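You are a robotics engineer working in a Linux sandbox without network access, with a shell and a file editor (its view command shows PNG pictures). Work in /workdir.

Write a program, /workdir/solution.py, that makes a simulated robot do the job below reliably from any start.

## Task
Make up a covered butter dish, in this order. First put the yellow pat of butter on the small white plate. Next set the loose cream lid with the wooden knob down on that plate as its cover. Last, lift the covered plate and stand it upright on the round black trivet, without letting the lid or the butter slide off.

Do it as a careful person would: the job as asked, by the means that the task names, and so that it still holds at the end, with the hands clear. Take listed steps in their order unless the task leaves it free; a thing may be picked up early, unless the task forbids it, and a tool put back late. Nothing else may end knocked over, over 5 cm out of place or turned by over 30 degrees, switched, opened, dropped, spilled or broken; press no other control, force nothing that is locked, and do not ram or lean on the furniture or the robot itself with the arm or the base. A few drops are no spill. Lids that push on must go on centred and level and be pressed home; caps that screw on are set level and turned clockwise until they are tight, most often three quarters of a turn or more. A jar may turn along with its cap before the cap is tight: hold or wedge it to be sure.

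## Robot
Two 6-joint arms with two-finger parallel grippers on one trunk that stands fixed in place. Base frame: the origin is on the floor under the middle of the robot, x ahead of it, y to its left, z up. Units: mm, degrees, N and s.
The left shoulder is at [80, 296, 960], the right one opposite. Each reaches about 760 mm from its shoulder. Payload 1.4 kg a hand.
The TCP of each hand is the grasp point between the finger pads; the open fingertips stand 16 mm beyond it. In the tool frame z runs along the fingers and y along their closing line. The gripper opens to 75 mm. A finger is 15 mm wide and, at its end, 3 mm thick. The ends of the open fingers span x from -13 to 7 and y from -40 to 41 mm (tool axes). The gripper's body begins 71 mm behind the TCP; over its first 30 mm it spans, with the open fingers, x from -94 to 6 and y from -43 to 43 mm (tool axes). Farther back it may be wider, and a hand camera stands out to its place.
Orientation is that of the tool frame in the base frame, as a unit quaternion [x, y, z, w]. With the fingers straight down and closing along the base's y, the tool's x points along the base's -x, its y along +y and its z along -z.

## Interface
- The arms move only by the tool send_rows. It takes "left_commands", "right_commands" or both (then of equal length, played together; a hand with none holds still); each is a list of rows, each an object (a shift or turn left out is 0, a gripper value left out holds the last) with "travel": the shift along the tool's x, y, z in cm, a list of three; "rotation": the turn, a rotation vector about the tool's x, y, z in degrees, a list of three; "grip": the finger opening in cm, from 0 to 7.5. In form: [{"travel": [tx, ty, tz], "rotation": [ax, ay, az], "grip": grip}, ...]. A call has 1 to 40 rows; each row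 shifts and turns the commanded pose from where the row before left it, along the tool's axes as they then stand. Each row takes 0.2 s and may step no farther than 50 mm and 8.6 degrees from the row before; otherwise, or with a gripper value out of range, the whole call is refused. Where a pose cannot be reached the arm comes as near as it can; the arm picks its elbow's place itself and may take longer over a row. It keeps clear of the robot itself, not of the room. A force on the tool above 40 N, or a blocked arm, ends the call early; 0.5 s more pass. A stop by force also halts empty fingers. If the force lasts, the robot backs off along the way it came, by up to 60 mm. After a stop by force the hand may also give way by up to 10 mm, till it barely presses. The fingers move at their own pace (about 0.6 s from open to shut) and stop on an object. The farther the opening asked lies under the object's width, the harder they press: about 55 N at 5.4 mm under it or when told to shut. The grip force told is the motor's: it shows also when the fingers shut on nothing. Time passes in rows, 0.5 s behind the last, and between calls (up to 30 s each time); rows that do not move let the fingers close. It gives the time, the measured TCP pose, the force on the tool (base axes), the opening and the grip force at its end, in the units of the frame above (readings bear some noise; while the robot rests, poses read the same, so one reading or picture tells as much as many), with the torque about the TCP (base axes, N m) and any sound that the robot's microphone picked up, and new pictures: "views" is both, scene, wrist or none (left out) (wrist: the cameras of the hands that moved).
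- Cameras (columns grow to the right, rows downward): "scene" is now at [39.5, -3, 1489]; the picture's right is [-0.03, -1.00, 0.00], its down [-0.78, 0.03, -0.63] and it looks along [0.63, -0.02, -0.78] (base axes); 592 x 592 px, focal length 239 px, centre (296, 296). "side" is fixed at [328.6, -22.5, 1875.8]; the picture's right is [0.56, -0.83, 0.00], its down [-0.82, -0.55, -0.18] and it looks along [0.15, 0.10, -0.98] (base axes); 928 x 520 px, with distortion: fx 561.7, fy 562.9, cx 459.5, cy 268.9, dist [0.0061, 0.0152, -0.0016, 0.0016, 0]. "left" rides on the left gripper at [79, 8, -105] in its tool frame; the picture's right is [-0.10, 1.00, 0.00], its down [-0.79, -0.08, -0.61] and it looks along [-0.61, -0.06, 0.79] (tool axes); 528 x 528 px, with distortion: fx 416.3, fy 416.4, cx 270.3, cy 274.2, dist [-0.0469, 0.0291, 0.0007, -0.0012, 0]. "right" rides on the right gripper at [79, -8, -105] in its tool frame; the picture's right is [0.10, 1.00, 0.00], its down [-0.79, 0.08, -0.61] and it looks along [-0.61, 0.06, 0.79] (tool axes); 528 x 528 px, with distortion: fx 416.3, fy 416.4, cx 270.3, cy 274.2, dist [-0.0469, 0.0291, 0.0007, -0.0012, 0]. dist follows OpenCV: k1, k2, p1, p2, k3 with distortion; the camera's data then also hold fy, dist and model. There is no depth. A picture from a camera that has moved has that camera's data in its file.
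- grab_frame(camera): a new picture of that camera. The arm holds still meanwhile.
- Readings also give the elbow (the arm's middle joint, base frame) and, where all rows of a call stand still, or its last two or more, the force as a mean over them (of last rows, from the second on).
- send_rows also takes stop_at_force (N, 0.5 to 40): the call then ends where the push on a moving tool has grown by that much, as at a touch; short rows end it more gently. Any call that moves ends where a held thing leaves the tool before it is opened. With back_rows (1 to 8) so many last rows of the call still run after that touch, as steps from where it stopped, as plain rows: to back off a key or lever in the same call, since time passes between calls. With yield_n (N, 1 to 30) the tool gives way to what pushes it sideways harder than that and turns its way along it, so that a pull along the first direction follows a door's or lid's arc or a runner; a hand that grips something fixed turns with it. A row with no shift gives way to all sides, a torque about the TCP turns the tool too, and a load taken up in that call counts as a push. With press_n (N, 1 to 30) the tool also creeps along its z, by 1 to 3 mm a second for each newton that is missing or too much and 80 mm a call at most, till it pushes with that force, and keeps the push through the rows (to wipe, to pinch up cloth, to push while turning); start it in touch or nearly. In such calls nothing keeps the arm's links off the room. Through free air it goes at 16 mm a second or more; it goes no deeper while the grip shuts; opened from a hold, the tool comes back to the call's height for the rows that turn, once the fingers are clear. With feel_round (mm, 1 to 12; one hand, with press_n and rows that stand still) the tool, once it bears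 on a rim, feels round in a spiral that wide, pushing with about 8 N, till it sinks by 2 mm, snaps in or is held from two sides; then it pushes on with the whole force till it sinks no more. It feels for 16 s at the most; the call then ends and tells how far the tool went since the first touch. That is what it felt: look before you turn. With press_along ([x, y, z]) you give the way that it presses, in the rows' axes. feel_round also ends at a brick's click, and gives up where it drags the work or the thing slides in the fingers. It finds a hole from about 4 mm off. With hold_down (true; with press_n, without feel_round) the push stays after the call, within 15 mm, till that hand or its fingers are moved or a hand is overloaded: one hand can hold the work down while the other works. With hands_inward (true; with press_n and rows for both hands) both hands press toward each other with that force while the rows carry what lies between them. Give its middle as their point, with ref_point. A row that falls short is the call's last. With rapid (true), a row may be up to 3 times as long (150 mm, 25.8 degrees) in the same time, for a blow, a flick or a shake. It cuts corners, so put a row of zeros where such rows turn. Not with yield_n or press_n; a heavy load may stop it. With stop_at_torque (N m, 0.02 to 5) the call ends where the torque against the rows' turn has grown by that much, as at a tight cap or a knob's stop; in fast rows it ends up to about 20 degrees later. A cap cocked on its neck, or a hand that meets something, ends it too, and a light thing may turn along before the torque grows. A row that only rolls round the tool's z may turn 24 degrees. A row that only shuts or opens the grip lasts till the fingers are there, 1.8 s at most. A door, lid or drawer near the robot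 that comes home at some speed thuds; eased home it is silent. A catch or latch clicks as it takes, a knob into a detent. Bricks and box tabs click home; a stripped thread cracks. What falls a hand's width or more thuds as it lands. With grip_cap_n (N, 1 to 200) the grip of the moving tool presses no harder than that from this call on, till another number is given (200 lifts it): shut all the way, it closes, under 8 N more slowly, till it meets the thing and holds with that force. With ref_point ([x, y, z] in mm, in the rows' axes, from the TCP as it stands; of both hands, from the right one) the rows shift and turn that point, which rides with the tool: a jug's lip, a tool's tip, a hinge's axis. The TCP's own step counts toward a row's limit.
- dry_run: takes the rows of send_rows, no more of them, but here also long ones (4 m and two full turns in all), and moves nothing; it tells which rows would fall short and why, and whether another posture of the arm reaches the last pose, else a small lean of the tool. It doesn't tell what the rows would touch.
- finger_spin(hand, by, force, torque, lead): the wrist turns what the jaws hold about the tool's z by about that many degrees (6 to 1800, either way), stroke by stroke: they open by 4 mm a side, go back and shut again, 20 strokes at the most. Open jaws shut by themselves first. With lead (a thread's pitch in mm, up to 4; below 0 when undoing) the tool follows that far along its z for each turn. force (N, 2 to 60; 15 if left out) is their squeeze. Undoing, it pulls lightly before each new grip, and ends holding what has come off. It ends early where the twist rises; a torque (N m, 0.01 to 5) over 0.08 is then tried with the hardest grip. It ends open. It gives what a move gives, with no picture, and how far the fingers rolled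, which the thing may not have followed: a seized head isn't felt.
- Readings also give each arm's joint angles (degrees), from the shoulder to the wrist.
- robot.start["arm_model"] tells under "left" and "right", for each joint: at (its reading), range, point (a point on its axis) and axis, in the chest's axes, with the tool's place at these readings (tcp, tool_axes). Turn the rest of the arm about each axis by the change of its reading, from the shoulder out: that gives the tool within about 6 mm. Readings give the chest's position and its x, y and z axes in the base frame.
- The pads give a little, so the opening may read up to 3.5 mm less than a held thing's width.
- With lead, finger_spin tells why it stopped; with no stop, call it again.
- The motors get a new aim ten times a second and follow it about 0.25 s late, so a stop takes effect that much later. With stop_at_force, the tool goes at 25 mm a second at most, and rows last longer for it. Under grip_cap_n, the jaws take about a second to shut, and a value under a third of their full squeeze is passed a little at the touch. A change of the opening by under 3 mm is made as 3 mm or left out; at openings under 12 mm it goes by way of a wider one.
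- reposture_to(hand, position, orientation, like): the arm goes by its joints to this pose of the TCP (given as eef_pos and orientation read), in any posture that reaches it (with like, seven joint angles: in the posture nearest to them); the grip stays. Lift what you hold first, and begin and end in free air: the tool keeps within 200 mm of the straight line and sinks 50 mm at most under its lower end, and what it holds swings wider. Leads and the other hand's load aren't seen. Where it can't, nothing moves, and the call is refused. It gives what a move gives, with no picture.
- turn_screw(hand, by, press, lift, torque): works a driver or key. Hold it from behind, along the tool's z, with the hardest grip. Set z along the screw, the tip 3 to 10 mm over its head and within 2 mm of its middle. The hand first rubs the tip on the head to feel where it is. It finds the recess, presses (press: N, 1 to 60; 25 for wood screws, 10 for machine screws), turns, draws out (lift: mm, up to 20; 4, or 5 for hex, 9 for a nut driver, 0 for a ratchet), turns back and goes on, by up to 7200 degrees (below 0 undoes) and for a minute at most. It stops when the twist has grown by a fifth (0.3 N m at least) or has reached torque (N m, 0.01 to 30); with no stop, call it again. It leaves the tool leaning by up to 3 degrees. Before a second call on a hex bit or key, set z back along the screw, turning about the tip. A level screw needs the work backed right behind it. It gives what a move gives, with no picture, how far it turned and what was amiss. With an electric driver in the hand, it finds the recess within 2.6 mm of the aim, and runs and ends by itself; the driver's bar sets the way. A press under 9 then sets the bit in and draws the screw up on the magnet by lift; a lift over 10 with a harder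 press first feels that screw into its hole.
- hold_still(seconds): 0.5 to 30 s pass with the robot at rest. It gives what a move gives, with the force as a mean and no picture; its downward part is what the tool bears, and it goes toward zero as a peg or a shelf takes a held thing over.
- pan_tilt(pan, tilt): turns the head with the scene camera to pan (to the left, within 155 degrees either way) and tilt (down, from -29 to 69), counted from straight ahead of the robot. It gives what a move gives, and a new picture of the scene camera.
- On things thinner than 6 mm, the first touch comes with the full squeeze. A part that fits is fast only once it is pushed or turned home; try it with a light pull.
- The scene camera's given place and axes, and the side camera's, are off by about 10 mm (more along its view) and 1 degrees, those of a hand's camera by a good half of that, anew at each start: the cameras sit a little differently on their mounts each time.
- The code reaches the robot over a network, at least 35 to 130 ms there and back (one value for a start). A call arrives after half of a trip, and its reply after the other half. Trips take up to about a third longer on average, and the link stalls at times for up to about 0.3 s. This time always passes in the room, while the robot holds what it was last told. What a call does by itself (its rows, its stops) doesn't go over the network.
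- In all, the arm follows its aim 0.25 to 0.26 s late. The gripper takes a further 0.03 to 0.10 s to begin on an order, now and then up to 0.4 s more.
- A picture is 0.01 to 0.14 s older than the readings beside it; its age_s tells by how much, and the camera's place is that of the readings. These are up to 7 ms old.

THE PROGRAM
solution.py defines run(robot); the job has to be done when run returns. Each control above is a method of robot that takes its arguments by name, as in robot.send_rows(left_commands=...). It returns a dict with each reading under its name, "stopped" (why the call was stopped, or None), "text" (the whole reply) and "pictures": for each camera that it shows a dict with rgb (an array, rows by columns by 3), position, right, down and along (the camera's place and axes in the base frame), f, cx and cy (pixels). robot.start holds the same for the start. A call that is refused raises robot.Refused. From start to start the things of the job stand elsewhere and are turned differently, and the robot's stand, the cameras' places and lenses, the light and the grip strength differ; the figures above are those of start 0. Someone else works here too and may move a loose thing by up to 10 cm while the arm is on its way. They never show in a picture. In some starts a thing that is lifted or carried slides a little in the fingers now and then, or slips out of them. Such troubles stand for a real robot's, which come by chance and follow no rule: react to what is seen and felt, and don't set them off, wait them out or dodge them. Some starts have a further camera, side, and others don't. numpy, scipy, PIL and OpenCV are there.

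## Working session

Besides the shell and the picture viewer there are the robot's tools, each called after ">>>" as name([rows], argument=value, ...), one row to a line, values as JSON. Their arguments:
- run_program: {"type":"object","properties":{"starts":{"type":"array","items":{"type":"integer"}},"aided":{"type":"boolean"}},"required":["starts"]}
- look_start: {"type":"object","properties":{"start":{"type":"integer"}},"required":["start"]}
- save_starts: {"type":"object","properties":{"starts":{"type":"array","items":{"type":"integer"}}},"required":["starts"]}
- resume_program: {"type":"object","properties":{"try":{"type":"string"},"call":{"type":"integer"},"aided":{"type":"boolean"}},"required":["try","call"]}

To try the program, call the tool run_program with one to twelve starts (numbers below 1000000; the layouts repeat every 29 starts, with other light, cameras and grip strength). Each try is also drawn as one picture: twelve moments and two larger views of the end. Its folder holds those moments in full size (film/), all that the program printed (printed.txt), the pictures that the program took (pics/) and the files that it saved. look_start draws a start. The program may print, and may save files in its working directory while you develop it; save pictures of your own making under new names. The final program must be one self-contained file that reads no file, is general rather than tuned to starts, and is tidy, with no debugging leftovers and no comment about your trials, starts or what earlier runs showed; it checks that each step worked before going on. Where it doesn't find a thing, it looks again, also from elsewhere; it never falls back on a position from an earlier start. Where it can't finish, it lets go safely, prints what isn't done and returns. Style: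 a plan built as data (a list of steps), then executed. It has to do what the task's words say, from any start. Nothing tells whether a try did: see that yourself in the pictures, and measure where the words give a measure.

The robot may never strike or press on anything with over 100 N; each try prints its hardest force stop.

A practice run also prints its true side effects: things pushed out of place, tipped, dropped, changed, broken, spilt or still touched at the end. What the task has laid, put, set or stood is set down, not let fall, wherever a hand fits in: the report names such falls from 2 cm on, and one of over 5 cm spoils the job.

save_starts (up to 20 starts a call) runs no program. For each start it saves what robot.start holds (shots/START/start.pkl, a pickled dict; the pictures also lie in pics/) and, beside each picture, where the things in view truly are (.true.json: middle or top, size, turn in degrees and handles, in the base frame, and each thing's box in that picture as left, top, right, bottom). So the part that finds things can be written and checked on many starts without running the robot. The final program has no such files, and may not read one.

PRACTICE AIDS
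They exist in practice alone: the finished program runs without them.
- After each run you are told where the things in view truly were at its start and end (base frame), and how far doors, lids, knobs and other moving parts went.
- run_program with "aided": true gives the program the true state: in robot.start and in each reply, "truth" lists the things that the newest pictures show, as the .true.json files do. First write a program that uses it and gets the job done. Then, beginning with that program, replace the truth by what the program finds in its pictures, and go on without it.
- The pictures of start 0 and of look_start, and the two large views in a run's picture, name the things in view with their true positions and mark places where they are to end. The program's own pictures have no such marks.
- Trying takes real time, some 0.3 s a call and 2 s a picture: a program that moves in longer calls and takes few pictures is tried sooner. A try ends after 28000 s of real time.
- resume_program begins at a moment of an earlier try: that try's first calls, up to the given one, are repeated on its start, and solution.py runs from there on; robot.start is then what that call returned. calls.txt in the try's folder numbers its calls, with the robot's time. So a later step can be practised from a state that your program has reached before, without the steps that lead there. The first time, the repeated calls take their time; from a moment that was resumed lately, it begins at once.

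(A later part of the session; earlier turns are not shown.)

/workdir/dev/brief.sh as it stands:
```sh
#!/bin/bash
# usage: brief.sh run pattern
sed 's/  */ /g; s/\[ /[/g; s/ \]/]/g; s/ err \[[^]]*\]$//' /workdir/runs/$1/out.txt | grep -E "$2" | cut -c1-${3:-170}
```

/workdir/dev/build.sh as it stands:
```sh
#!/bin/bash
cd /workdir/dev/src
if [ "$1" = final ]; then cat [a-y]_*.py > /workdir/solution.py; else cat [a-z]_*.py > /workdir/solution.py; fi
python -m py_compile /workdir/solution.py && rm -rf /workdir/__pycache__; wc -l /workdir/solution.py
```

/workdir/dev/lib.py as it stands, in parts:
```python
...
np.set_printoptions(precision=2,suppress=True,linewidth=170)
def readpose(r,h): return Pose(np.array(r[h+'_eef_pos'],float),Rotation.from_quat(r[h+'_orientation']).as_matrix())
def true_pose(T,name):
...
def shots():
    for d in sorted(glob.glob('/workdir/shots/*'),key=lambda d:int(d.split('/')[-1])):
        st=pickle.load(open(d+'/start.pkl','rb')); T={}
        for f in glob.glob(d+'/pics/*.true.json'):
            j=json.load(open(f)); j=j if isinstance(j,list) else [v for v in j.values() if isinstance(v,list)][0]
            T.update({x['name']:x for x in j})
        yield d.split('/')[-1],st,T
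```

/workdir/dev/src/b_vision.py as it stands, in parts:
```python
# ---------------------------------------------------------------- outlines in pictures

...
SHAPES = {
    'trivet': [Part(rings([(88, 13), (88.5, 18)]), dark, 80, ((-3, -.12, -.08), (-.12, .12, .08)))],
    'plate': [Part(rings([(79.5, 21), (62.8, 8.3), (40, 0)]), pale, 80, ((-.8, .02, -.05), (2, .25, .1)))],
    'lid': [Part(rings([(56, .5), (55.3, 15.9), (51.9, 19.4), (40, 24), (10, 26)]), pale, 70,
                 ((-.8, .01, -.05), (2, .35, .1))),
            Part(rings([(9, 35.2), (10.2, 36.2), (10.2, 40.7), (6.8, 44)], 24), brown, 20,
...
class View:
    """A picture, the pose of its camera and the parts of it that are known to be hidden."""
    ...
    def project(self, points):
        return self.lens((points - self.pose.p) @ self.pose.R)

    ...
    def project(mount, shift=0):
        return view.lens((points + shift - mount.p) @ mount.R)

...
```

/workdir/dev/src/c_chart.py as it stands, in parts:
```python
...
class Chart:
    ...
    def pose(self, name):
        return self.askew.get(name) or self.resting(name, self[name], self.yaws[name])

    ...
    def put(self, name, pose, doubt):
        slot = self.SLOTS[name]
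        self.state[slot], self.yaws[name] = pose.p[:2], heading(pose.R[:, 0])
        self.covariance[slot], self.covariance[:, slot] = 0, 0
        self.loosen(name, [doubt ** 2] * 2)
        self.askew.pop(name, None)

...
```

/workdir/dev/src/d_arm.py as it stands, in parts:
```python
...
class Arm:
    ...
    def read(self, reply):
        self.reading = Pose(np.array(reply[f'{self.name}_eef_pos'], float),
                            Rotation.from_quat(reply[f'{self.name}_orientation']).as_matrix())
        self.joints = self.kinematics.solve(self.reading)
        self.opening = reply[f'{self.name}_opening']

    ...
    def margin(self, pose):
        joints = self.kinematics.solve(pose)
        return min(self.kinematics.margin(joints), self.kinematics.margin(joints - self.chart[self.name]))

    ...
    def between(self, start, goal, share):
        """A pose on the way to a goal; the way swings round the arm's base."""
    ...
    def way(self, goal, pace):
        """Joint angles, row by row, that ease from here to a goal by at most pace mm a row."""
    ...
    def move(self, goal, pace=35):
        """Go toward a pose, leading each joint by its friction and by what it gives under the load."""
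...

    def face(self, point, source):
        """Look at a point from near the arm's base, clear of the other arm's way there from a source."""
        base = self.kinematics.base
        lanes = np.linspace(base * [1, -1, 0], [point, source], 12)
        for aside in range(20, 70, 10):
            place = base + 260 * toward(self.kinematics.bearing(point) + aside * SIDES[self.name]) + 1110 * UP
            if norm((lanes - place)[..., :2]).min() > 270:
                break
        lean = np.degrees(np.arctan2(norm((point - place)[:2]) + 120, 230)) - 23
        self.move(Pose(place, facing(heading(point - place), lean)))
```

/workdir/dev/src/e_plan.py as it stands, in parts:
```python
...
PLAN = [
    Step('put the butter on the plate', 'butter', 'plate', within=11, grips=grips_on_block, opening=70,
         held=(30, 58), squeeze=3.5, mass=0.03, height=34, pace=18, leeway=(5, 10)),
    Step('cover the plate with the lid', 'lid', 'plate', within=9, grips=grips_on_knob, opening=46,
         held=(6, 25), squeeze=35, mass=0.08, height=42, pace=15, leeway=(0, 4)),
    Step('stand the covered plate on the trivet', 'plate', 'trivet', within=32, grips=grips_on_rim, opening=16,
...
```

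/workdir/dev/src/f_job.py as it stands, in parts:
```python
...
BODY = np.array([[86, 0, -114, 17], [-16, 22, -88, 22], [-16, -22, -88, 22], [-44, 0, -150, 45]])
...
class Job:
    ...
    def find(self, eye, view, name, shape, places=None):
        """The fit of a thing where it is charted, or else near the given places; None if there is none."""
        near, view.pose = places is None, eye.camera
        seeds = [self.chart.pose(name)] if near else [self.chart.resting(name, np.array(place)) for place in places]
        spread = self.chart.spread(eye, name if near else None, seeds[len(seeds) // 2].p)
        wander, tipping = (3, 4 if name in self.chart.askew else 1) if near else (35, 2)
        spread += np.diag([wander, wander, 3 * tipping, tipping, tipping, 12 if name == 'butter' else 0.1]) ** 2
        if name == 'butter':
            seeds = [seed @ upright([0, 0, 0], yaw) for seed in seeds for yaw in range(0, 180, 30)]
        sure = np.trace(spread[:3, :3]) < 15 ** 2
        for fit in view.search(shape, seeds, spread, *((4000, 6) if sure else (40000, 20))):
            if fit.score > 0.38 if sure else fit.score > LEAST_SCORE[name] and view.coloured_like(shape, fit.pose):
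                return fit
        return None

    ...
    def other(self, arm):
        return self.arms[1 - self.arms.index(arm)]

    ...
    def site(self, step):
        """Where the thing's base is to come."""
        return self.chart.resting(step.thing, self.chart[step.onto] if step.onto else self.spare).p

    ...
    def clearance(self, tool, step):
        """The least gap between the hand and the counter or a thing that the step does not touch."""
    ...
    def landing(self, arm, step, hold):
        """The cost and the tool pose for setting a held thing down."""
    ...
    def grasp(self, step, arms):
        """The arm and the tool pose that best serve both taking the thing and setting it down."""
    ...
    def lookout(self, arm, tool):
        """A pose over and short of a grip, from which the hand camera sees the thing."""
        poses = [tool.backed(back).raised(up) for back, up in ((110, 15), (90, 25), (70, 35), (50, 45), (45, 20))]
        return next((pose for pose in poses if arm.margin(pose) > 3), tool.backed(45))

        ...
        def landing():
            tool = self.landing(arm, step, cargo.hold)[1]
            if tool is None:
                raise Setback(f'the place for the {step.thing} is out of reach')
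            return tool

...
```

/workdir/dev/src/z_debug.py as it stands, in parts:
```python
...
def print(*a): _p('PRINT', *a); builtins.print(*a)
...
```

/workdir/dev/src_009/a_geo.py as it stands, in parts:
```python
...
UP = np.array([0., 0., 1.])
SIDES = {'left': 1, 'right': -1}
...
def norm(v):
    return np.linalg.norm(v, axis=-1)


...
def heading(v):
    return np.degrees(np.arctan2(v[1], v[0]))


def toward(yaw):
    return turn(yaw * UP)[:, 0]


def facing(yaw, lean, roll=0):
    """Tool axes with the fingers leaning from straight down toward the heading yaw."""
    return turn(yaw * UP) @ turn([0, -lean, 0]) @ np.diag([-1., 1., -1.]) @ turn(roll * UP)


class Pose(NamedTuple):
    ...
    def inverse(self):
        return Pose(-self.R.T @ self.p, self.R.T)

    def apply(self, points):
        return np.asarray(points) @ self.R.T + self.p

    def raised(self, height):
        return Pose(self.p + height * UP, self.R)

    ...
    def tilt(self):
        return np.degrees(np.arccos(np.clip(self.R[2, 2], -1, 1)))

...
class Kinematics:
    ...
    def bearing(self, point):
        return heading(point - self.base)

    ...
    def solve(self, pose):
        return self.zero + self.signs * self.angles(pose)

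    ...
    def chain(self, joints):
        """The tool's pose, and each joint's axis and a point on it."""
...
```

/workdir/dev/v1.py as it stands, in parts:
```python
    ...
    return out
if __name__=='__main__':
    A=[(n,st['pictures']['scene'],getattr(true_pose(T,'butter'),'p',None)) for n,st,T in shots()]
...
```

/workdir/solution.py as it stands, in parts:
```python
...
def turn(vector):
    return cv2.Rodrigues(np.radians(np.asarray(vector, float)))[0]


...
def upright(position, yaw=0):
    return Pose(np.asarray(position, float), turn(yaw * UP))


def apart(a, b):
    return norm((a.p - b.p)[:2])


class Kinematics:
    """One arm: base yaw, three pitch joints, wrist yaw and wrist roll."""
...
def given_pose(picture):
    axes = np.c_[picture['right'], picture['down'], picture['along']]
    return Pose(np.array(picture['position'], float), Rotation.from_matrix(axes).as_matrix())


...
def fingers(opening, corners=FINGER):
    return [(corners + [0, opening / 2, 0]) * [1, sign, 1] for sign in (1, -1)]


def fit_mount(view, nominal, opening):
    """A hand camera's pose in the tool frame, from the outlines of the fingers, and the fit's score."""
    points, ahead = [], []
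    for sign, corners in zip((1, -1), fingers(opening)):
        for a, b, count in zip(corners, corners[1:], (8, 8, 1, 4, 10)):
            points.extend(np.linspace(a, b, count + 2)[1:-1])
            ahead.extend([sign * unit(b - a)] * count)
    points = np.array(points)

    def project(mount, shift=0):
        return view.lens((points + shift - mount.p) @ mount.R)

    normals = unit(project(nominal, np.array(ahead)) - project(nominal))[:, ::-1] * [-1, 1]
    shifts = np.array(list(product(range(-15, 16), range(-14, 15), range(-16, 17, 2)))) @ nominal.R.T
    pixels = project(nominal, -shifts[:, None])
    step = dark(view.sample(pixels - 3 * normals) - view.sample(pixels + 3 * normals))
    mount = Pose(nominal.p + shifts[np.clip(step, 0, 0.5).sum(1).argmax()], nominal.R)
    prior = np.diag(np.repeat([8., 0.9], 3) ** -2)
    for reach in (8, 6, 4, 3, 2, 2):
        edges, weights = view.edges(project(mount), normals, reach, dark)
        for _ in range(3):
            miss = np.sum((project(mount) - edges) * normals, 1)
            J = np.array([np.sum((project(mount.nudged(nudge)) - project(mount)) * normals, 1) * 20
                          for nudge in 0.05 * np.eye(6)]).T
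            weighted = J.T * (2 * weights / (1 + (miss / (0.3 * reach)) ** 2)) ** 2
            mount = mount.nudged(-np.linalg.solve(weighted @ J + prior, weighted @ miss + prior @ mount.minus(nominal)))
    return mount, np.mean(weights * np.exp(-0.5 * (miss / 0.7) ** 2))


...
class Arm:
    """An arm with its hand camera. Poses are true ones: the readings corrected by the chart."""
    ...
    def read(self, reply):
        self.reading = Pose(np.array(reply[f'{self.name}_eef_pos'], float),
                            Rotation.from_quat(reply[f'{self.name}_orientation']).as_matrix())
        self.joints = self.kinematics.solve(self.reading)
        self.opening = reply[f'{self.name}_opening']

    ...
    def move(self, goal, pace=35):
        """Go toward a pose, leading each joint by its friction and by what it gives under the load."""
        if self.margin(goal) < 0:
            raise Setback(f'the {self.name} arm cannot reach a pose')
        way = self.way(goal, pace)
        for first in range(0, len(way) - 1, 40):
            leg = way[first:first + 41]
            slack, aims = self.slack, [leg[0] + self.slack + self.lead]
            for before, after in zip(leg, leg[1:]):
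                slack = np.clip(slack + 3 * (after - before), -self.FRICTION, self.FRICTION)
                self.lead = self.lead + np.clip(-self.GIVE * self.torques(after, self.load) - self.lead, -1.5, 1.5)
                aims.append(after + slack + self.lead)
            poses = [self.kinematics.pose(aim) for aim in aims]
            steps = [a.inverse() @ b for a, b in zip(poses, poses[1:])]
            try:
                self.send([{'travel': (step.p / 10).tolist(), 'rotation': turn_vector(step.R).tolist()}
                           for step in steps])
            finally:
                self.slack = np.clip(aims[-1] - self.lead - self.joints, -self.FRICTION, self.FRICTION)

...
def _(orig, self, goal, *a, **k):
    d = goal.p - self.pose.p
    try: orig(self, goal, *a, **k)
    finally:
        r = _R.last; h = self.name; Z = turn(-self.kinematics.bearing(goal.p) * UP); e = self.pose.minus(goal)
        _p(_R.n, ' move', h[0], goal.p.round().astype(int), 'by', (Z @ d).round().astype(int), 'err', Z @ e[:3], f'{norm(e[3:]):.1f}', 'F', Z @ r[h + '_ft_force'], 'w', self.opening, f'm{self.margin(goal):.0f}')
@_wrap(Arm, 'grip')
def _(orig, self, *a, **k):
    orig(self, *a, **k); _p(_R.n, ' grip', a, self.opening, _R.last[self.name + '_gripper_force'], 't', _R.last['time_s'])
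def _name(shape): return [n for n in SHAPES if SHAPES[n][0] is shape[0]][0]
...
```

```bash
cd /workdir/dev; cat >> src/c_chart.py <<'EOF'


def swings(axes, pivots, point):
    """The shift and turn at a point for one degree about each axis."""
    return np.r_[np.radians(np.cross(axes, point - pivots)).T, axes.T]


EOF
cat > u5.py <<'EOF'
from lib import *
class Fake:
    def __init__(s,st): s.start=st
def skeleton(arm,tool):
    t,ax,pv=arm.kinematics.chain(arm.kinematics.solve(tool))
    pts=[pv[1],pv[2],pv[3],t.apply(arm.kinematics.wrist),t.p]
    return np.r_[np.concatenate([np.linspace(a,b,8) for a,b in zip(pts,pts[1:])]),t.apply(BODY[:,:3])]
for n,st,T in shots():
    job=Job(Fake(st)); P={k:true_pose(T,k) for k in SHAPES}
    for k in SHAPES:
        if P[k] is not None: job.chart.put(k,P[k],1)
    out=n.ljust(3)
    for step in PLAN:
        if P[step.thing] is None: out+=' | ---'; continue
        try:
            arm,tool=job.grasp(step,job.arms); hold=tool.inverse()@job.chart.pose(step.thing); c,l=job.landing(arm,step,hold)
            eye=job.other(arm); got=[]; eye.move=lambda g,*a: got.append(g)
            eye.face(job.site(step),job.chart.pose(step.thing).p); g=got[0]
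            v=View(st['pictures'][eye.name],g@eye.mount); px=v.project(job.site(step))
            S=skeleton(eye,g); way=[arm.between(tool.raised(35),l.raised(35),s) for s in np.linspace(0,1,6)]+[job.lookout(arm,tool),job.lookout(arm,l)]
            d=min(norm(skeleton(arm,w)[:,None]-S).min() for w in way)
            cl=min(job.clearance(w,step) for w in way[:6])
            out+=f' | {arm.name[0]} {180-tool.tilt():.0f}>{180-l.tilt():.0f} m{arm.margin(tool):.0f},{arm.margin(l):.0f} c{cl:.0f} eye m{eye.margin(g):.0f} px{px[0]:.0f},{px[1]:.0f} d{d:.0f}'.ljust(54)
        except Setback as e: out+=' | '+str(e)
        job.chart.put(step.thing,job.chart.pose(step.onto),1)
    print(out)
EOF
python u5.py
```

```text
0   | r 25>25 m40,52 c85 eye m-6 px280,169 d281           | l 30>30 m76,48 c103 eye m-9 px257,174 d269          | l 58>58 m85,38 c61 eye m72 px255,189 d294          
1   | r 25>25 m48,45 c84 eye m30 px280,169 d270           | l 35>35 m71,46 c94 eye m-5 px256,176 d283           | r 58>58 m88,43 c61 eye m71 px283,189 d312          
2   | r 48>48 m66,42 c50 eye m-48 px281,169 d300          | l 25>25 m43,55 c107 eye m48 px256,181 d345          | l 61>61 m51,30 c56 eye m76 px254,188 d375          
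3   | r 35>35 m84,45 c66 eye m-48 px281,170 d297          | l 20>20 m51,46 c118 eye m35 px257,177 d284          | l 58>58 m60,27 c61 eye m78 px254,189 d336          
4   | r 45>45 m71,46 c51 eye m-9 px281,167 d277           | l 25>25 m63,43 c112 eye m44 px257,180 d325          | l 58>58 m78,47 c61 eye m77 px255,189 d346          
5   | l 48>48 m33,104 c29 eye m50 px257,177 d292          | l 25>25 m48,70 c105 eye m50 px256,182 d355          | l 58>58 m33,43 c61 eye m79 px255,189 d385          
6   | r 25>25 m66,38 c87 eye m-10 px280,167 d267          | l 25>25 m69,45 c112 eye m27 px257,173 d255          | r 58>58 m98,48 c61 eye m69 px284,188 d286          
7   | r 35>35 m43,78 c60 eye m32 px281,170 d282           | l 35>35 m68,44 c94 eye m-50 px258,176 d288          | r 58>58 m55,29 c61 eye m78 px285,189 d331          
8   | r 25>25 m47,57 c84 eye m56 px283,178 d384           | r 50>50 m44,87 c48 eye m56 px284,183 d261           | r 58>58 m68,50 c61 eye m78 px285,189 d389          
9   | r 35>35 m99,48 c66 eye m46 px282,175 d332           | l 50>50 m81,45 c61 eye m34 px257,178 d277           | r 58>58 m96,60 c61 eye m76 px284,188 d316          
10  | r 45>45 m36,95 c37 eye m47 px283,176 d344           | r 45>45 m43,89 c53 eye m18 px283,182 d274           | r 61>61 m38,30 c56 eye m80 px286,189 d368          
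11  | r 20>20 m64,42 c90 eye m37 px282,170 d294           | l 40>40 m84,45 c84 eye m-9 px258,173 d270           | l 58>58 m96,46 c61 eye m55 px256,186 d273          
12  | r 30>30 m38,55 c73 eye m-10 px281,167 d270          | l 25>25 m44,46 c110 eye m-5 px257,175 d279          | r 58>58 m87,54 c61 eye m44 px284,188 d331          
13  | r 35>35 m65,38 c66 eye m-50 px281,169 d290          | l 20>20 m52,49 c121 eye m38 px257,178 d298          | l 58>58 m55,76 c61 eye m73 px255,189 d332          
14  | l 48>48 m24,73 c39 eye m-2 px255,182 d234           | l 35>35 m47,46 c89 eye m65 px255,185 d428           | l 58>58 m97,47 c61 eye m79 px255,189 d404          
15  | r 45>45 m79,38 c51 eye m45 px283,175 d321           | l 50>50 m68,49 c61 eye m48 px257,182 d335           | r 58>58 m94,36 c61 eye m77 px285,189 d285          
16  | r 45>45 m38,63 c44 eye m-46 px281,170 d312          | l 35>35 m46,67 c89 eye m35 px258,176 d287           | l 58>58 m65,35 c61 eye m71 px255,188 d334          
17  | r 40>40 m43,56 c53 eye m49 px283,175 d344           | l 55>55 m73,48 c53 eye m34 px257,176 d278           | r 58>58 m96,28 c61 eye m79 px286,188 d329          
18  | l 45>45 m40,77 c40 eye m-45 px255,182 d304          | l 30>30 m60,46 c101 eye m61 px255,185 d410          | l 58>58 m89,27 c61 eye m79 px254,189 d407          
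19  | r 20>20 m73,39 c99 eye m63 px283,179 d429           | r 40>40 m43,68 c79 eye m-4 px284,185 d260           | r 58>58 m81,27 c61 eye m79 px285,188 d419          
```

```bash
cd /workdir/dev; python - <<'EOF'
A='src/d_arm.py'
s=open(A).read()
a=s.index("    def face(self")
s=s[:a]+'''    def face(self, point, source):
        """Look at a point from near the arm's base, clear of the other arm's way there from a source."""
        base, posts = self.kinematics.base, []
        lanes = np.linspace(base * [1, -1, 0], [point, source], 12)
        for radius, aside in product((260, 210, 160), range(20, 70, 10)):
            place = base + radius * toward(self.kinematics.bearing(point) + aside * SIDES[self.name]) + 1110 * UP
            lean = np.degrees(np.arctan2(norm((point - place)[:2]) + 120, 230)) - 18
            posts.append(Pose(place, facing(heading(point - place), lean)))
        self.move(max(posts, key=lambda post: (self.margin(post) > 15, min(norm((lanes - post.p)[..., :2]).min(), 270))))


'''
open(A,'w').write(s)
EOF
python u5.py
```

```text
0   | r 25>25 m40,52 c85 eye m31 px278,141 d280           | l 30>30 m76,48 c103 eye m28 px260,147 d265          | l 58>58 m85,38 c61 eye m81 px257,158 d294          
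1   | r 25>25 m48,45 c84 eye m42 px277,141 d270           | l 35>35 m71,46 c94 eye m31 px258,148 d279           | r 58>58 m88,43 c61 eye m80 px281,158 d312          
2   | r 48>48 m66,42 c50 eye m22 px278,136 d242           | l 25>25 m43,55 c107 eye m61 px258,152 d345          | l 61>61 m51,30 c56 eye m82 px257,157 d375          
3   | r 35>35 m84,45 c66 eye m22 px278,137 d244           | l 20>20 m51,46 c118 eye m47 px259,148 d284          | l 58>58 m60,27 c61 eye m83 px257,157 d336          
4   | r 45>45 m71,46 c51 eye m28 px278,140 d269           | l 25>25 m63,43 c112 eye m57 px259,151 d325          | l 58>58 m78,47 c61 eye m82 px257,157 d346          
5   | l 48>48 m33,104 c29 eye m63 px259,148 d292          | l 25>25 m48,70 c105 eye m63 px259,153 d355          | l 58>58 m33,43 c61 eye m83 px257,157 d385          
6   | r 25>25 m66,38 c87 eye m28 px278,139 d265           | l 25>25 m69,45 c112 eye m39 px260,145 d255          | r 58>58 m98,48 c61 eye m80 px281,157 d286          
7   | r 35>35 m43,78 c60 eye m43 px279,141 d282           | l 35>35 m68,44 c94 eye m20 px261,143 d233           | r 58>58 m55,29 c61 eye m82 px282,157 d331          
8   | r 25>25 m47,57 c84 eye m70 px281,148 d384           | r 50>50 m44,87 c48 eye m70 px281,153 d261           | r 58>58 m68,50 c61 eye m82 px283,157 d389          
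9   | r 35>35 m99,48 c66 eye m59 px279,146 d332           | l 50>50 m81,45 c61 eye m45 px259,149 d277           | r 58>58 m96,60 c61 eye m82 px282,157 d316          
10  | r 45>45 m36,95 c37 eye m59 px280,146 d344           | r 45>45 m43,89 c53 eye m24 px281,153 d274           | r 61>61 m38,30 c56 eye m85 px283,156 d368          
11  | r 20>20 m64,42 c90 eye m49 px280,142 d294           | l 40>40 m84,45 c84 eye m28 px260,146 d263           | l 58>58 m96,46 c61 eye m68 px259,156 d273          
12  | r 30>30 m38,55 c73 eye m27 px278,139 d265           | l 25>25 m44,46 c110 eye m31 px260,148 d278          | r 58>58 m87,54 c61 eye m53 px282,157 d331          
13  | r 35>35 m65,38 c66 eye m21 px278,136 d236           | l 20>20 m52,49 c121 eye m50 px259,149 d298          | l 58>58 m55,76 c61 eye m81 px257,157 d332          
14  | l 48>48 m24,73 c39 eye m60 px258,150 d220           | l 35>35 m47,46 c89 eye m78 px258,154 d428           | l 58>58 m97,47 c61 eye m83 px257,157 d404          
15  | r 45>45 m79,38 c51 eye m57 px280,146 d321           | l 50>50 m68,49 c61 eye m60 px259,153 d335           | r 58>58 m94,36 c61 eye m82 px283,158 d285          
16  | r 45>45 m38,63 c44 eye m24 px278,138 d256           | l 35>35 m46,67 c89 eye m46 px260,148 d287           | l 58>58 m65,35 c61 eye m80 px258,157 d334          
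17  | r 40>40 m43,56 c53 eye m62 px280,146 d344           | l 55>55 m73,48 c53 eye m46 px260,148 d278           | r 58>58 m96,28 c61 eye m84 px283,156 d329          
18  | l 45>45 m40,77 c40 eye m22 px258,151 d277           | l 30>30 m60,46 c101 eye m75 px258,155 d410          | l 58>58 m89,27 c61 eye m83 px257,157 d407          
19  | r 20>20 m73,39 c99 eye m77 px280,149 d429           | r 40>40 m43,68 c79 eye m59 px281,154 d251           | r 58>58 m81,27 c61 eye m84 px282,156 d419          
```

```bash
cd /workdir/dev; ./build.sh
```

```text
1213 /workdir/solution.py
```

>>> run_program(starts=[2,5,8,10,14,17], aided=true)

```text
start 2: the program ran to its end; ended at 18 s after 8 calls; force stops 0; side effects: none; picture: runs/010_start2/film.png
truly, at the start (base frame, mm): butter pat middle [524.0, -120.0, 921.0]; butter plate top [470.0, 142.0, 916.0], turned -8.0 degrees; lid middle [539.0, 320.0, 932.0], turned -90.0 degrees; side plate middle [470.0, 142.0, 920.0], turned -8.0 degrees; trivet top [800.0, 57.0, 928.0], turned 120.0 degrees; oven mode dial middle [324.0, -362.0, 817.0], turned to 0.0 degrees (shut 0.0, open 270.0); front left hob knob middle [488.0, -428.0, 924.0], turned to 0.0 degrees (shut 0.0, open 180.0); baking unit top drawer middle [581.0, 240.0, 744.0], slid to 0.0 (shut 0.0, open 420.0); back left hob knob middle [488.0, -518.0, 924.0], turned to 0.0 degrees (shut 0.0, open 180.0); back right hob knob middle [488.0, -608.0, 924.0], turned to 0.0 degrees (shut 0.0, open 180.0); white pie dish middle [584.0, 570.0, 932.0], turned -90.0 degrees; cherry pie middle [584.0, 570.0, 939.0], turned -90.0 degrees; hob grate middle [724.0, -384.0, 931.0], turned -90.0 degrees
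truly, at the end (base frame, mm): butter pat middle [524.0, -120.0, 921.0]; butter plate top [470.0, 142.0, 916.0], turned -8.0 degrees; lid middle [539.0, 320.0, 932.0], turned -90.0 degrees; side plate middle [470.0, 142.0, 920.0], turned -8.0 degrees; trivet top [800.0, 57.0, 928.0], turned 120.0 degrees; oven mode dial middle [324.0, -362.0, 817.0], turned to 0.0 degrees (shut 0.0, open 270.0); front left hob knob middle [488.0, -428.0, 924.0], turned to 0.0 degrees (shut 0.0, open 180.0); back left hob knob middle [488.0, -518.0, 924.0], turned to 0.0 degrees (shut 0.0, open 180.0); back right hob knob middle [488.0, -608.0, 924.0], turned to 0.0 degrees (shut 0.0, open 180.0); oven temperature dial middle [324.0, -702.0, 817.0], turned to 0.0 degrees (shut 0.0, open 260.0); front right hob knob middle [488.0, -698.0, 924.0], turned to 0.0 degrees (shut 0.0, open 180.0); cherry pie middle [584.0, 570.0, 939.0], turned -90.0 degrees
truly, parts that move: oven mode dial turns from 0 (shut) to 270 (open) degrees: 0 at the start, 0 to 0 on the way, 0 at the end; front left hob knob turns from 0 (shut) to 180 (open) degrees: 0 at the start, 0 to 0 on the way, 0 at the end; baking unit top drawer slides from 0 (shut) to 420 (open) mm: 0 at the start, 0 to 0 on the way, 0 at the end; back left hob knob turns from 0 (shut) to 180 (open) degrees: 0 at the start, 0 to 0 on the way, 0 at the end; back right hob knob turns from 0 (shut) to 180 (open) degrees: 0 at the start, 0 to 0 on the way, 0 at the end; oven temperature dial turns from 0 (shut) to 260 (open) degrees: 0 at the start, 0 to 0 on the way, 0 at the end; front right hob knob turns from 0 (shut) to 180 (open) degrees: 0 at the start, 0 to 0 on the way, 0 at the end
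EXC

start 5: the program ran to its end; ended at 12 s after 5 calls; force stops 0; side effects: none; picture: runs/010_start5/film.png
truly, at the start (base frame, mm): butter pat middle [617.0, 20.0, 921.0]; butter plate top [432.0, 186.0, 916.0], turned 163.0 degrees; lid middle [523.0, 370.0, 932.0], turned -90.0 degrees; side plate middle [432.0, 186.0, 920.0], turned 163.0 degrees; trivet top [794.0, 168.0, 928.0], turned -163.0 degrees; back left hob knob middle [438.0, -468.0, 924.0], turned to 0.0 degrees (shut 0.0, open 180.0); front left hob knob middle [438.0, -378.0, 924.0], turned to 0.0 degrees (shut 0.0, open 180.0); back right hob knob middle [438.0, -558.0, 924.0], turned to 0.0 degrees (shut 0.0, open 180.0); oven mode dial middle [274.0, -312.0, 817.0], turned to 0.0 degrees (shut 0.0, open 270.0); oven temperature dial middle [274.0, -652.0, 817.0], turned to 0.0 degrees (shut 0.0, open 260.0); baking unit top drawer middle [531.0, 290.0, 744.0], slid to 0.0 (shut 0.0, open 420.0); cherry pie middle [568.0, 620.0, 939.0], turned -90.0 degrees; white pie dish middle [568.0, 620.0, 932.0], turned -90.0 degrees
truly, at the end (base frame, mm): butter pat middle [617.0, 20.0, 921.0]; butter plate top [432.0, 186.0, 916.0], turned 163.0 degrees; lid middle [523.0, 370.0, 932.0], turned -90.0 degrees; side plate middle [432.0, 186.0, 920.0], turned 163.0 degrees; trivet top [794.0, 168.0, 928.0], turned -163.0 degrees; oven mode dial middle [274.0, -312.0, 817.0], turned to 0.0 degrees (shut 0.0, open 270.0); cherry pie middle [568.0, 620.0, 939.0], turned -90.0 degrees; white pie dish middle [568.0, 620.0, 932.0], turned -90.0 degrees; baking unit top drawer middle [531.0, 290.0, 744.0], slid to 0.0 (shut 0.0, open 420.0)
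truly, parts that move: back left hob knob turns from 0 (shut) to 180 (open) degrees: 0 at the start, 0 to 0 on the way, 0 at the end; front left hob knob turns from 0 (shut) to 180 (open) degrees: 0 at the start, 0 to 0 on the way, 0 at the end; back right hob knob turns from 0 (shut) to 180 (open) degrees: 0 at the start, 0 to 0 on the way, 0 at the end; oven mode dial turns from 0 (shut) to 270 (open) degrees: 0 at the start, 0 to 0 on the way, 0 at the end; oven temperature dial turns from 0 (shut) to 260 (open) degrees: 0 at the start, 0 to 0 on the way, 0 at the end; baking unit top drawer slides from 0 (shut) to 420 (open) mm: 0 at the start, 0 to 0 on the way, 0 at the end
EXC

start 8: the program ran to its end; ended at 19 s after 8 calls; force stops 0; side effects: none; picture: runs/010_start8/film.png
truly, at the start (base frame, mm): butter pat middle [537.0, -361.0, 921.0]; butter plate top [499.0, -183.0, 916.0], turned -62.0 degrees; lid middle [568.0, 20.0, 932.0], turned -90.0 degrees; side plate middle [499.0, -183.0, 920.0], turned -62.0 degrees; trivet top [770.0, -135.0, 928.0], turned -172.0 degrees; oven mode dial middle [324.0, -662.0, 817.0], turned to 0.0 degrees (shut 0.0, open 270.0); front left hob knob middle [488.0, -728.0, 924.0], turned to 0.0 degrees (shut 0.0, open 180.0); white pie dish middle [613.0, 270.0, 932.0], turned -90.0 degrees; cherry pie middle [613.0, 270.0, 939.0], turned -90.0 degrees; back left hob knob middle [488.0, -818.0, 924.0], turned to 0.0 degrees (shut 0.0, open 180.0); back right hob knob middle [488.0, -908.0, 924.0], turned to 0.0 degrees (shut 0.0, open 180.0); pastry strip middle [514.0, 597.0, 916.0]; pastry strip middle [561.0, 596.0, 916.0]; oven door middle [353.0, -832.0, 530.0], turned to -0.0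 degrees (shut 0.0, open 88.0); baking unit top drawer middle [581.0, -60.0, 744.0], slid to 0.0 (shut 0.0, open 420.0)
truly, at the end (base frame, mm): butter pat middle [537.0, -361.0, 921.0]; butter plate top [499.0, -183.0, 916.0], turned -62.0 degrees; lid middle [568.0, 20.0, 932.0], turned -90.0 degrees; side plate middle [499.0, -183.0, 920.0], turned -62.0 degrees; trivet top [770.0, -135.0, 928.0], turned -172.0 degrees; oven mode dial middle [324.0, -662.0, 817.0], turned to 0.0 degrees (shut 0.0, open 270.0); cherry pie middle [613.0, 270.0, 939.0], turned -90.0 degrees; front left hob knob middle [488.0, -728.0, 924.0], turned to 0.0 degrees (shut 0.0, open 180.0); white pie dish middle [613.0, 270.0, 932.0], turned -90.0 degrees; back left hob knob middle [488.0, -818.0, 924.0], turned to 0.0 degrees (shut 0.0, open 180.0)
truly, parts that move: oven mode dial turns from 0 (shut) to 270 (open) degrees: 0 at the start, 0 to 0 on the way, 0 at the end; front left hob knob turns from 0 (shut) to 180 (open) degrees: 0 at the start, 0 to 0 on the way, 0 at the end; back left hob knob turns from 0 (shut) to 180 (open) degrees: 0 at the start, 0 to 0 on the way, 0 at the end; back right hob knob turns from 0 (shut) to 180 (open) degrees: 0 at the start, 0 to 0 on the way, 0 at the end; oven door turns from 0 (shut) to 88 (open) degrees: -0 at the start, -0 to -0 on the way, -0 at the end; baking unit top drawer slides from 0 (shut) to 420 (open) mm: 0 at the start, 0 to 0 on the way, 0 at the end
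EXC

start 10: the program ran to its end; ended at 20 s after 8 calls; force stops 0; side effects: none; picture: runs/010_start10/film.png
truly, at the start (base frame, mm): butter pat middle [644.0, -353.0, 921.0]; butter plate top [448.0, -149.0, 916.0], turned -108.0 degrees; lid middle [541.0, 20.0, 932.0], turned -90.0 degrees; side plate middle [448.0, -149.0, 920.0], turned -108.0 degrees; trivet top [835.0, -220.0, 928.0], turned -109.0 degrees; white pie dish middle [586.0, 270.0, 932.0], turned -90.0 degrees; cherry pie middle [586.0, 270.0, 939.0], turned -90.0 degrees; oven mode dial middle [324.0, -662.0, 817.0], turned to 0.0 degrees (shut 0.0, open 270.0); front left hob knob middle [488.0, -728.0, 924.0], turned to 0.0 degrees (shut 0.0, open 180.0); pastry strip middle [578.0, 600.0, 916.0]; pastry strip middle [627.0, 597.0, 916.0]
truly, at the end (base frame, mm): butter pat middle [644.0, -353.0, 921.0]; butter plate top [448.0, -149.0, 916.0], turned -108.0 degrees; lid middle [541.0, 20.0, 932.0], turned -90.0 degrees; side plate middle [448.0, -149.0, 920.0], turned -108.0 degrees; trivet top [835.0, -220.0, 928.0], turned -109.0 degrees; oven mode dial middle [324.0, -662.0, 817.0], turned to 0.0 degrees (shut 0.0, open 270.0); cherry pie middle [586.0, 270.0, 939.0], turned -90.0 degrees; white pie dish middle [586.0, 270.0, 932.0], turned -90.0 degrees; front left hob knob middle [488.0, -728.0, 924.0], turned to 0.0 degrees (shut 0.0, open 180.0); back left hob knob middle [488.0, -818.0, 924.0], turned to 0.0 degrees (shut 0.0, open 180.0)
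truly, parts that move: oven mode dial turns from 0 (shut) to 270 (open) degrees: 0 at the start, 0 to 0 on the way, 0 at the end; front left hob knob turns from 0 (shut) to 180 (open) degrees: 0 at the start, 0 to 0 on the way, 0 at the end; back left hob knob turns from 0 (shut) to 180 (open) degrees: 0 at the start, 0 to 0 on the way, 0 at the end
EXC

start 14: the program ran to its end; ended at 20 s after 8 calls; force stops 0; side effects: none; picture: runs/010_start14/film.png
truly, at the start (base frame, mm): butter pat middle [552.0, -94.0, 921.0]; butter plate top [566.0, 205.0, 916.0], turned -174.0 degrees; lid middle [576.0, 370.0, 932.0], turned -90.0 degrees; side plate middle [566.0, 205.0, 920.0], turned -174.0 degrees; trivet top [788.0, 185.0, 928.0], turned 66.0 degrees; oven mode dial middle [474.0, -312.0, 817.0], turned to 0.0 degrees (shut 0.0, open 270.0); front left hob knob middle [638.0, -378.0, 924.0], turned to 0.0 degrees (shut 0.0, open 180.0); back left hob knob middle [638.0, -468.0, 924.0], turned to 0.0 degrees (shut 0.0, open 180.0); baking unit top drawer middle [731.0, 290.0, 744.0], slid to 0.0 (shut 0.0, open 420.0); cherry pie middle [621.0, 620.0, 939.0], turned -90.0 degrees; trivet middle [788.0, 185.0, 919.0], turned 66.0 degrees; oven door middle [503.0, -482.0, 530.0], turned to -0.0 degrees (shut 0.0, open 88.0)
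truly, at the end (base frame, mm): butter pat middle [552.0, -94.0, 921.0]; butter plate top [566.0, 205.0, 916.0], turned -174.0 degrees; lid middle [576.0, 370.0, 932.0], turned -90.0 degrees; side plate middle [566.0, 205.0, 920.0], turned -174.0 degrees; trivet top [788.0, 185.0, 928.0], turned 66.0 degrees; oven mode dial middle [474.0, -312.0, 817.0], turned to 0.0 degrees (shut 0.0, open 270.0); cherry pie middle [621.0, 620.0, 939.0], turned -90.0 degrees; white pie dish middle [621.0, 620.0, 932.0], turned -90.0 degrees
truly, parts that move: oven mode dial turns from 0 (shut) to 270 (open) degrees: 0 at the start, 0 to 0 on the way, 0 at the end; front left hob knob turns from 0 (shut) to 180 (open) degrees: 0 at the start, 0 to 0 on the way, 0 at the end; back left hob knob turns from 0 (shut) to 180 (open) degrees: 0 at the start, 0 to 0 on the way, 0 at the end; baking unit top drawer slides from 0 (shut) to 420 (open) mm: 0 at the start, 0 to 0 on the way, 0 at the end; oven door turns from 0 (shut) to 88 (open) degrees: -0 at the start, -0 to -0 on the way, -0 at the end; oven temperature dial turns from 0 (shut) to 260 (open) degrees: 0 at the start, 0 to 0 on the way, 0 at the end; back right hob knob turns from 0 (shut) to 180 (open) degrees: 0 at the start, 0 to 0 on the way, 0 at the end
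EXC

start 17: the program ran to its end; ended at 19 s after 8 calls; force stops 0; side effects: none; picture: runs/010_start17/film.png
truly, at the start (base frame, mm): butter pat middle [614.0, -262.0, 921.0]; butter plate top [540.0, -73.0, 916.0], turned 99.0 degrees; lid middle [568.0, 120.0, 932.0], turned -90.0 degrees; side plate middle [540.0, -73.0, 920.0], turned 99.0 degrees; trivet top [823.0, -170.0, 928.0], turned 0.0 degrees; oven mode dial middle [324.0, -562.0, 817.0], turned to 0.0 degrees (shut 0.0, open 270.0); cherry pie middle [613.0, 370.0, 939.0], turned -90.0 degrees; baking unit top drawer middle [581.0, 40.0, 744.0], slid to 0.0 (shut 0.0, open 420.0); front left hob knob middle [488.0, -628.0, 924.0], turned to 0.0 degrees (shut 0.0, open 180.0)
truly, at the end (base frame, mm): butter pat middle [614.0, -262.0, 921.0]; butter plate top [540.0, -73.0, 916.0], turned 99.0 degrees; lid middle [568.0, 120.0, 932.0], turned -90.0 degrees; side plate middle [540.0, -73.0, 920.0], turned 99.0 degrees; trivet top [823.0, -170.0, 928.0], turned 0.0 degrees; oven mode dial middle [324.0, -562.0, 817.0], turned to 0.0 degrees (shut 0.0, open 270.0); front left hob knob middle [488.0, -628.0, 924.0], turned to 0.0 degrees (shut 0.0, open 180.0); back left hob knob middle [488.0, -718.0, 924.0], turned to 0.0 degrees (shut 0.0, open 180.0); cherry pie middle [613.0, 370.0, 939.0], turned -90.0 degrees; white pie dish middle [613.0, 370.0, 932.0], turned -90.0 degrees; back right hob knob middle [488.0, -808.0, 924.0], turned to 0.0 degrees (shut 0.0, open 180.0)
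truly, parts that move: oven mode dial turns from 0 (shut) to 270 (open) degrees: 0 at the start, 0 to 0 on the way, 0 at the end; baking unit top drawer slides from 0 (shut) to 420 (open) mm: 0 at the start, 0 to 0 on the way, 0 at the end; front left hob knob turns from 0 (shut) to 180 (open) degrees: 0 at the start, 0 to 0 on the way, 0 at the end; back left hob knob turns from 0 (shut) to 180 (open) degrees: 0 at the start, 0 to 0 on the way, 0 at the end; back right hob knob turns from 0 (shut) to 180 (open) degrees: 0 at the start, 0 to 0 on the way, 0 at the end
EXC
```

```bash
cd /workdir/dev; tail -12 /workdir/runs/010_start5/out.txt | cut -c1-200
```

```text
                                             ~~^^^^^^^^^^^^^^^^^^^^^
  File "solution.py", line 1176, in _
    fits = orig(self, shape, seeds, spread, *a, **k); name = _name(shape)
  File "solution.py", line 361, in search
    step = part.contrast(self.sample(pixels - gap * normals, blurred)
                         ~~~~~~~~~~~^^^^^^^^^^^^^^^^^^^^^^^^^^^^^^^^^
  File "solution.py", line 266, in sample
    values = cv2.remap(self.colours if colours is None else colours, grid[..., 0], grid[..., 1],
                       cv2.INTER_LINEAR, borderMode=cv2.BORDER_REPLICATE)
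cv2.error: OpenCV(4.12.0) /io/opencv/modules/imgproc/src/imgwarp.cpp:1713: error: (-215:Assertion failed) dst.cols < SHRT_MAX && dst.rows < SHRT_MAX && src.cols < SHRT_MAX && src.rows < SHRT_MAX in fu
```

```bash
cd /workdir/dev; sed -i 's/(40000, 20)/(30000, 20)/' src/f_job.py; cat > toy.py <<'EOF'
"""Toy stand-in for the robot: tests the program's logic offline. usage: toy.py layout event..."""
import sys,os,glob,pickle,builtins
import lib
from lib import *
COL={'trivet':[(50,50,52)],'plate':[(222,218,200)],'lid':[(205,195,165),(140,95,60)],'butter':[(225,200,120)]}
class Toy:
    class Refused(Exception): pass
    def __init__(s,st,T,events,seed=0):
        s.start=st; s.rng=np.random.default_rng(seed); s.ev=dict(events); s.n=0; s.notes=[]
        s.P={k:true_pose(T,k) for k in SHAPES}; s.K={h:Kinematics(st,h) for h in SIDES}
        s.read={h:readpose(st,h) for h in SIDES}; s.cmd=dict(s.read); s.open={h:75. for h in SIDES}
        s.err={h:s.rng.normal(size=6)*[.4,.5,.7,1.5,1.5,1.5] for h in SIDES}
        s.mount={h:s.read[h].inverse()@given_pose(st['pictures'][h]) for h in SIDES}
        s.head=given_pose(st['pictures']['scene']); s.pt=st['head pan, tilt']; s.held=None; s.lifts={}
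    def tool(s,h): return s.K[h].pose(s.K[h].solve(s.read[h])+s.err[h])
    def rest(s,k):
        p=s.P[k].p; z=910; on=lambda o,d: norm((p-s.P[o].p)[:2])<d
        if k=='plate' and on('trivet',70): z=928
        if k=='butter' and on('plate',60): z=s.P['plate'].p[2]+6
        if k=='lid' and on('plate',70): z=s.P['plate'].p[2]+13
        s.P[k]=upright([*p[:2],z],heading(s.P[k].R[:,0]))
        return p[2]-z
    def riders(s,k): return [o for o in ('butter','lid') if k=='plate' and apart(s.P[o],s.P[k])<60]
    def drop(s):
        h,hs=s.held; s.held=None; s.notes.append(f"{list(hs)[0]} fell {[s.rest(k) for k in hs][0]:.0f}")
    def shift(s,k,d):
        for o in [k]+s.riders(k): s.P[o]=Pose(s.P[o].p+[*d,0],s.P[o].R)
        for o in ('plate','butter','lid'): s.rest(o)
        s.notes.append(f'moved {k}')
    def reply(s,stopped=None,**pics):
        s.n+=1; r={'stopped':stopped,'pictures':pics,'time_s':s.n}
        for h in SIDES: r.update({h+'_eef_pos':s.read[h].p,h+'_orientation':Rotation.from_matrix(s.read[h].R).as_quat(),h+'_opening':s.open[h],h+'_ft_force':np.zeros(3),h+'_gripper_force':0})
        return r
    def send_rows(s,left_commands=None,right_commands=None,**o):
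        h='left' if left_commands else 'right'; rows=left_commands or right_commands
        if len(rows)>40 or any(norm(np.array(r.get('travel',[0])))>5 or norm(np.array(r.get('rotation',[0])))>8.6 or not 0<=r.get('grip',0)<=7.5 for r in rows): s.notes.append('REFUSED'); raise s.Refused('rows')
        for r in rows:
            s.cmd[h]=s.cmd[h]@Pose(10*np.array(r.get('travel',[0,0,0.])),turn(r.get('rotation',[0,0,0])))
            q=s.K[h].solve(s.cmd[h]); now=s.K[h].solve(s.read[h])
            if s.K[h].margin(q)<-12: s.notes.append('SHORT'); s.cmd[h]=s.read[h]; return s.reply('short')
            if s.held and s.held[0]==h and 'plate' in s.held[1]:
                t,ax,pv=s.K[h].chain(q); g=Arm.GIVE*np.sum(ax*np.cross(s.P['plate'].p-pv,-.00981*.4*UP),1)
                floor=928 if apart(s.P['plate'],s.P['trivet'])<70 else 910
                for f in np.linspace(1,0,11):
                    if (s.K[h].pose(q+f*g+s.err[h])@s.held[1]['plate']).p[2]>floor-1: break
                q=q+f*g
            s.read[h]=s.K[h].pose(np.clip(now,q-Arm.FRICTION,q+Arm.FRICTION)); t=s.tool(h)
            if s.held and s.held[0]==h:
                for k,v in s.held[1].items(): s.P[k]=t@v
                k=list(s.held[1])[0]; far=apart(s.P[k],s.org)
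                if s.ev.get('slip_'+k,1e9)<far: del s.ev['slip_'+k]; s.drop(); s.open[h]=0; s.cmd[h]=s.read[h]; return s.reply('left the tool')
                if s.ev.get('slide_'+k,1e9)<far:
                    del s.ev['slide_'+k]; d=Pose(np.array([0,0,7.]),turn([0,12,0]) if k!='plate' else turn([0,8,0])); s.held=h,{a:d@b for a,b in s.held[1].items()}; s.notes.append('slid')
            for k in SHAPES:
                if 'move_'+k in s.ev and norm(t.p-s.P[k].p)<s.ev['move_'+k][2] and not (s.held and k in s.held[1]): s.shift(k,s.ev.pop('move_'+k)[:2])
            if 'grip' in r:
                g=10*r['grip']
                if g>0 and s.held and s.held[0]==h: s.drop()
                s.open[h]=g
                if g==0:
                    pad=t.apply([0,0,5]); d={k:pad-s.P[k].p for k in SHAPES}
                    for k,miss,w in (('lid',norm(d['lid']-40*UP),20.5),('butter',norm(d['butter']-14*UP),38.),('plate',np.hypot(norm(d['plate'][:2])-77,d['plate'][2]-17),2.2)):
                        if miss<9: s.held=h,{o:t.inverse()@s.P[o] for o in [k]+s.riders(k)}; s.open[h]=w; s.org=s.P[k]; break
        return s.reply()
    def shot(s,name,cam,given,hand=None):
        pic=dict(s.start['pictures'][name]); v=View(pic,cam); im=np.full((*v.size[::-1],3),165,np.uint8)
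        def fill(pts,c):
            if ((pts-cam.p)@cam.R[:,2]).min()>5: cv2.fillConvexPoly(im,cv2.convexHull((16*v.project(pts)).round().astype(np.int32)),c,cv2.LINE_AA,4)
        for k in sorted(SHAPES,key=lambda k:s.P[k].p[2]+dict(trivet=0,plate=1,butter=2,lid=3)[k]):
            if k=='butter' and apart(s.P[k],s.P['lid'])<30 and s.P['lid'].p[2]-s.P[k].p[2]<12: continue
            for part,c in zip(SHAPES[k],COL[k]): fill(s.P[k].apply(part.cloud),c)
        if hand:
            for f in fingers(s.open[hand]): fill(s.tool(hand).apply(f),(35,35,35))
        pic.update(rgb=np.clip(im+s.rng.normal(size=im.shape)*2,0,255).astype(np.uint8),position=given.p,right=given.R[:,0],down=given.R[:,1],along=given.R[:,2])
        return s.reply(**{name:pic})
    def grab_frame(s,camera): return s.shot(camera,s.tool(camera)@s.mount[camera],s.read[camera]@s.mount[camera],camera)
    def pan_tilt(s,pan,tilt):
        g=Pose(s.head.p,turn(pan*UP)@turn([0,tilt-s.pt[1],0])@turn(-s.pt[0]*UP)@s.head.R)
        return s.shot('scene',g@Pose(np.array([4,-5,8.]),turn([.5,-.6,.4])),g)
def play(n,events):
    st,T=[(st,T) for m,st,T in shots() if m==n][0]; toy=Toy(st,T,events)
    d=f'/workdir/runs/toy_{n}'; os.makedirs(d,exist_ok=True); os.chdir(d)
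    G={}; exec(compile(''.join(open(f).read() for f in sorted(glob.glob('/workdir/dev/src/*.py'))),'solution.py','exec'),G)
    G['Pose']; G['fit_mount']=lambda view,nominal,opening:(nominal,1); G['run'](toy); P=toy.P
    builtins.print(n,events,'calls',toy.n,toy.notes,'gaps',[round(apart(P[a],P[b])) for a,b in (('butter','plate'),('lid','plate'),('plate','trivet'))],'held',bool(toy.held))
if __name__=='__main__': play(sys.argv[1],eval('dict('+','.join(sys.argv[2:])+')'))
EOF
time python toy.py 0; tail -5 ../runs/toy_0/out.txt
```

```text
The covered dish is on the trivet.
0 {} calls 124 ['butter fell -1', 'lid fell -3', 'plate fell -16'] gaps [0, 2, 7] held False
124    fit trivet 96 0.94  [757.4  22.2 908.1] tilt 0.6 
124    note trivet 0.94 [759.6  22.1 908. ]  inn [-3.2  0.2  0. ] 0.6  err [ 1.7 -5.7 13.8  0.2 -0.3  0.5]
124    note plate 0.95 [752.3  24.8 926. ]  inn [-8.   0.1  4.5] 1.2  err [ 1.7 -6.3 13.6  0.2 -0.3  0.5]
124    note lid 0.65 [751.2  25.8 939. ]  inn [-8.   1.2  3.4] 1.0  err [ 1.7 -6.6 13.5  0.1 -0.3  0.5]
PRINT The covered dish is on the trivet.
real	0m16.667s
user	0m16.810s
sys	0m0.252s
```

```bash
cd /workdir/dev; ./brief.sh toy_0 '^(9[89]|1[01][0-9]) +(move|grip|hold|held|note|==)' 170
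```

```text
98 grip (0, 200) 2.2 0 t 98
98 == carry ['stand the covered plate on the trivet']
99 move l [362 40 963] by [0 0 39] err [0.1 -0. 0.2] 0.1 F [0. 0. 0.] w 2.2 m98
101 note trivet 0.95 [756.6 24.2 907.9] inn [1.2 0.9 -0.5] 0.1
101 hold [-2.4 -25.9 79.] up [0. -48.6 -30.4] at [425.1 -9.8 942.2] tilt 0.9 (None) True
102 move l [463 24 963] by [92 44 -1] err [0.2 -0.6 0.3] 0.1 F [0. 0. 0.] w 2.2 m95
104 note trivet 0.96 [756.4 24.4 907.9] inn [-0.2 0.5 -0.1] 0.1
104 hold [-2.5 -25.9 79.] up [0. -48.6 -30.4] at [531. -19.6 942.5] tilt 0.5 (None) True
105 move l [570 27 962] by [93 54 -1] err [-0.2 0.3 -0.5] 0.0 F [0. 0. 0.] w 2.2 m72
107 held 0.91 inn [-1.3 -0.4 4.9] shift [0.4 0.3 3.3]
107 note trivet 0.96 [756.4 24.2 908.] inn [-0.1 0.1 -0.1] 0.2
107 hold [-2.5 -25.9 79.] up [0. -48.6 -30.4] at [643.1 -7.5 945.6] tilt 0.1 (None) True
108 move l [680 52 962] by [93 63 -4] err [-0.3 0.6 -0.7] 0.1 F [0. 0. 0.] w 2.2 m39
110 held 0.89 inn [-4.4 -0.9 0.3] shift [0. 0.4 -0.6]
110 note trivet 0.95 [757.1 23.3 908.1] inn [1.7 0.2 -0.5] 0.1
110 note trivet 0.87 [760.3 22.6 908.] inn [3.1 2. -1.1] 0.8
110 hold [-2.5 -25.8 78.8] up [0. -48.6 -30.4] at [756.2 22.9 941.6] tilt 0.1 (None) True
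111 move l [685 50 957] by [4 1 -4] err [-0. 0.6 -0.1] 0.1 F [0. 0. 0.] w 2.2 m37
113 held 0.89 inn [-3.9 -1.8 0.9] shift [-0.1 -0.1 -0.]
113 note trivet 0.95 [760.3 22.5 908.] inn [0.7 0.4 -0.3] 0.1
113 note trivet 0.81 [760.5 22. 908.] inn [-0.3 -0.2 0.6] 0.3
113 hold [-2.5 -25.8 78.8] up [0. -48.6 -30.4] at [760.7 23.1 936.4] tilt 0.0 (None) True
114 move l [685 49 952] by [0 -1 -4] err [1.4 0.6 4.1] 0.7 F [0. 0. 0.] w 2.2 m38
115 move l [685 49 952] by [-1 -1 -4] err [1.2 0. 2.8] 0.6 F [0. 0. 0.] w 2.2 m38
116 move l [685 49 952] by [-1 0 -3] err [1.2 0.1 2.8] 0.6 F [0. 0. 0.] w 2.2 m38
117 move l [685 49 945] by [-3 0 -13] err [-3.6 -0.1 -8.4] 1.5 F [0. 0. 0.] w 2.2 m39
117 == release []
118 grip (16,) 16.0 0 t 118
119 move l [654 61 956] by [-29 0 19] err [-2.5 -0.1 -6.5] 1.2 F [0. 0. 0.] w 16.0 m50
```

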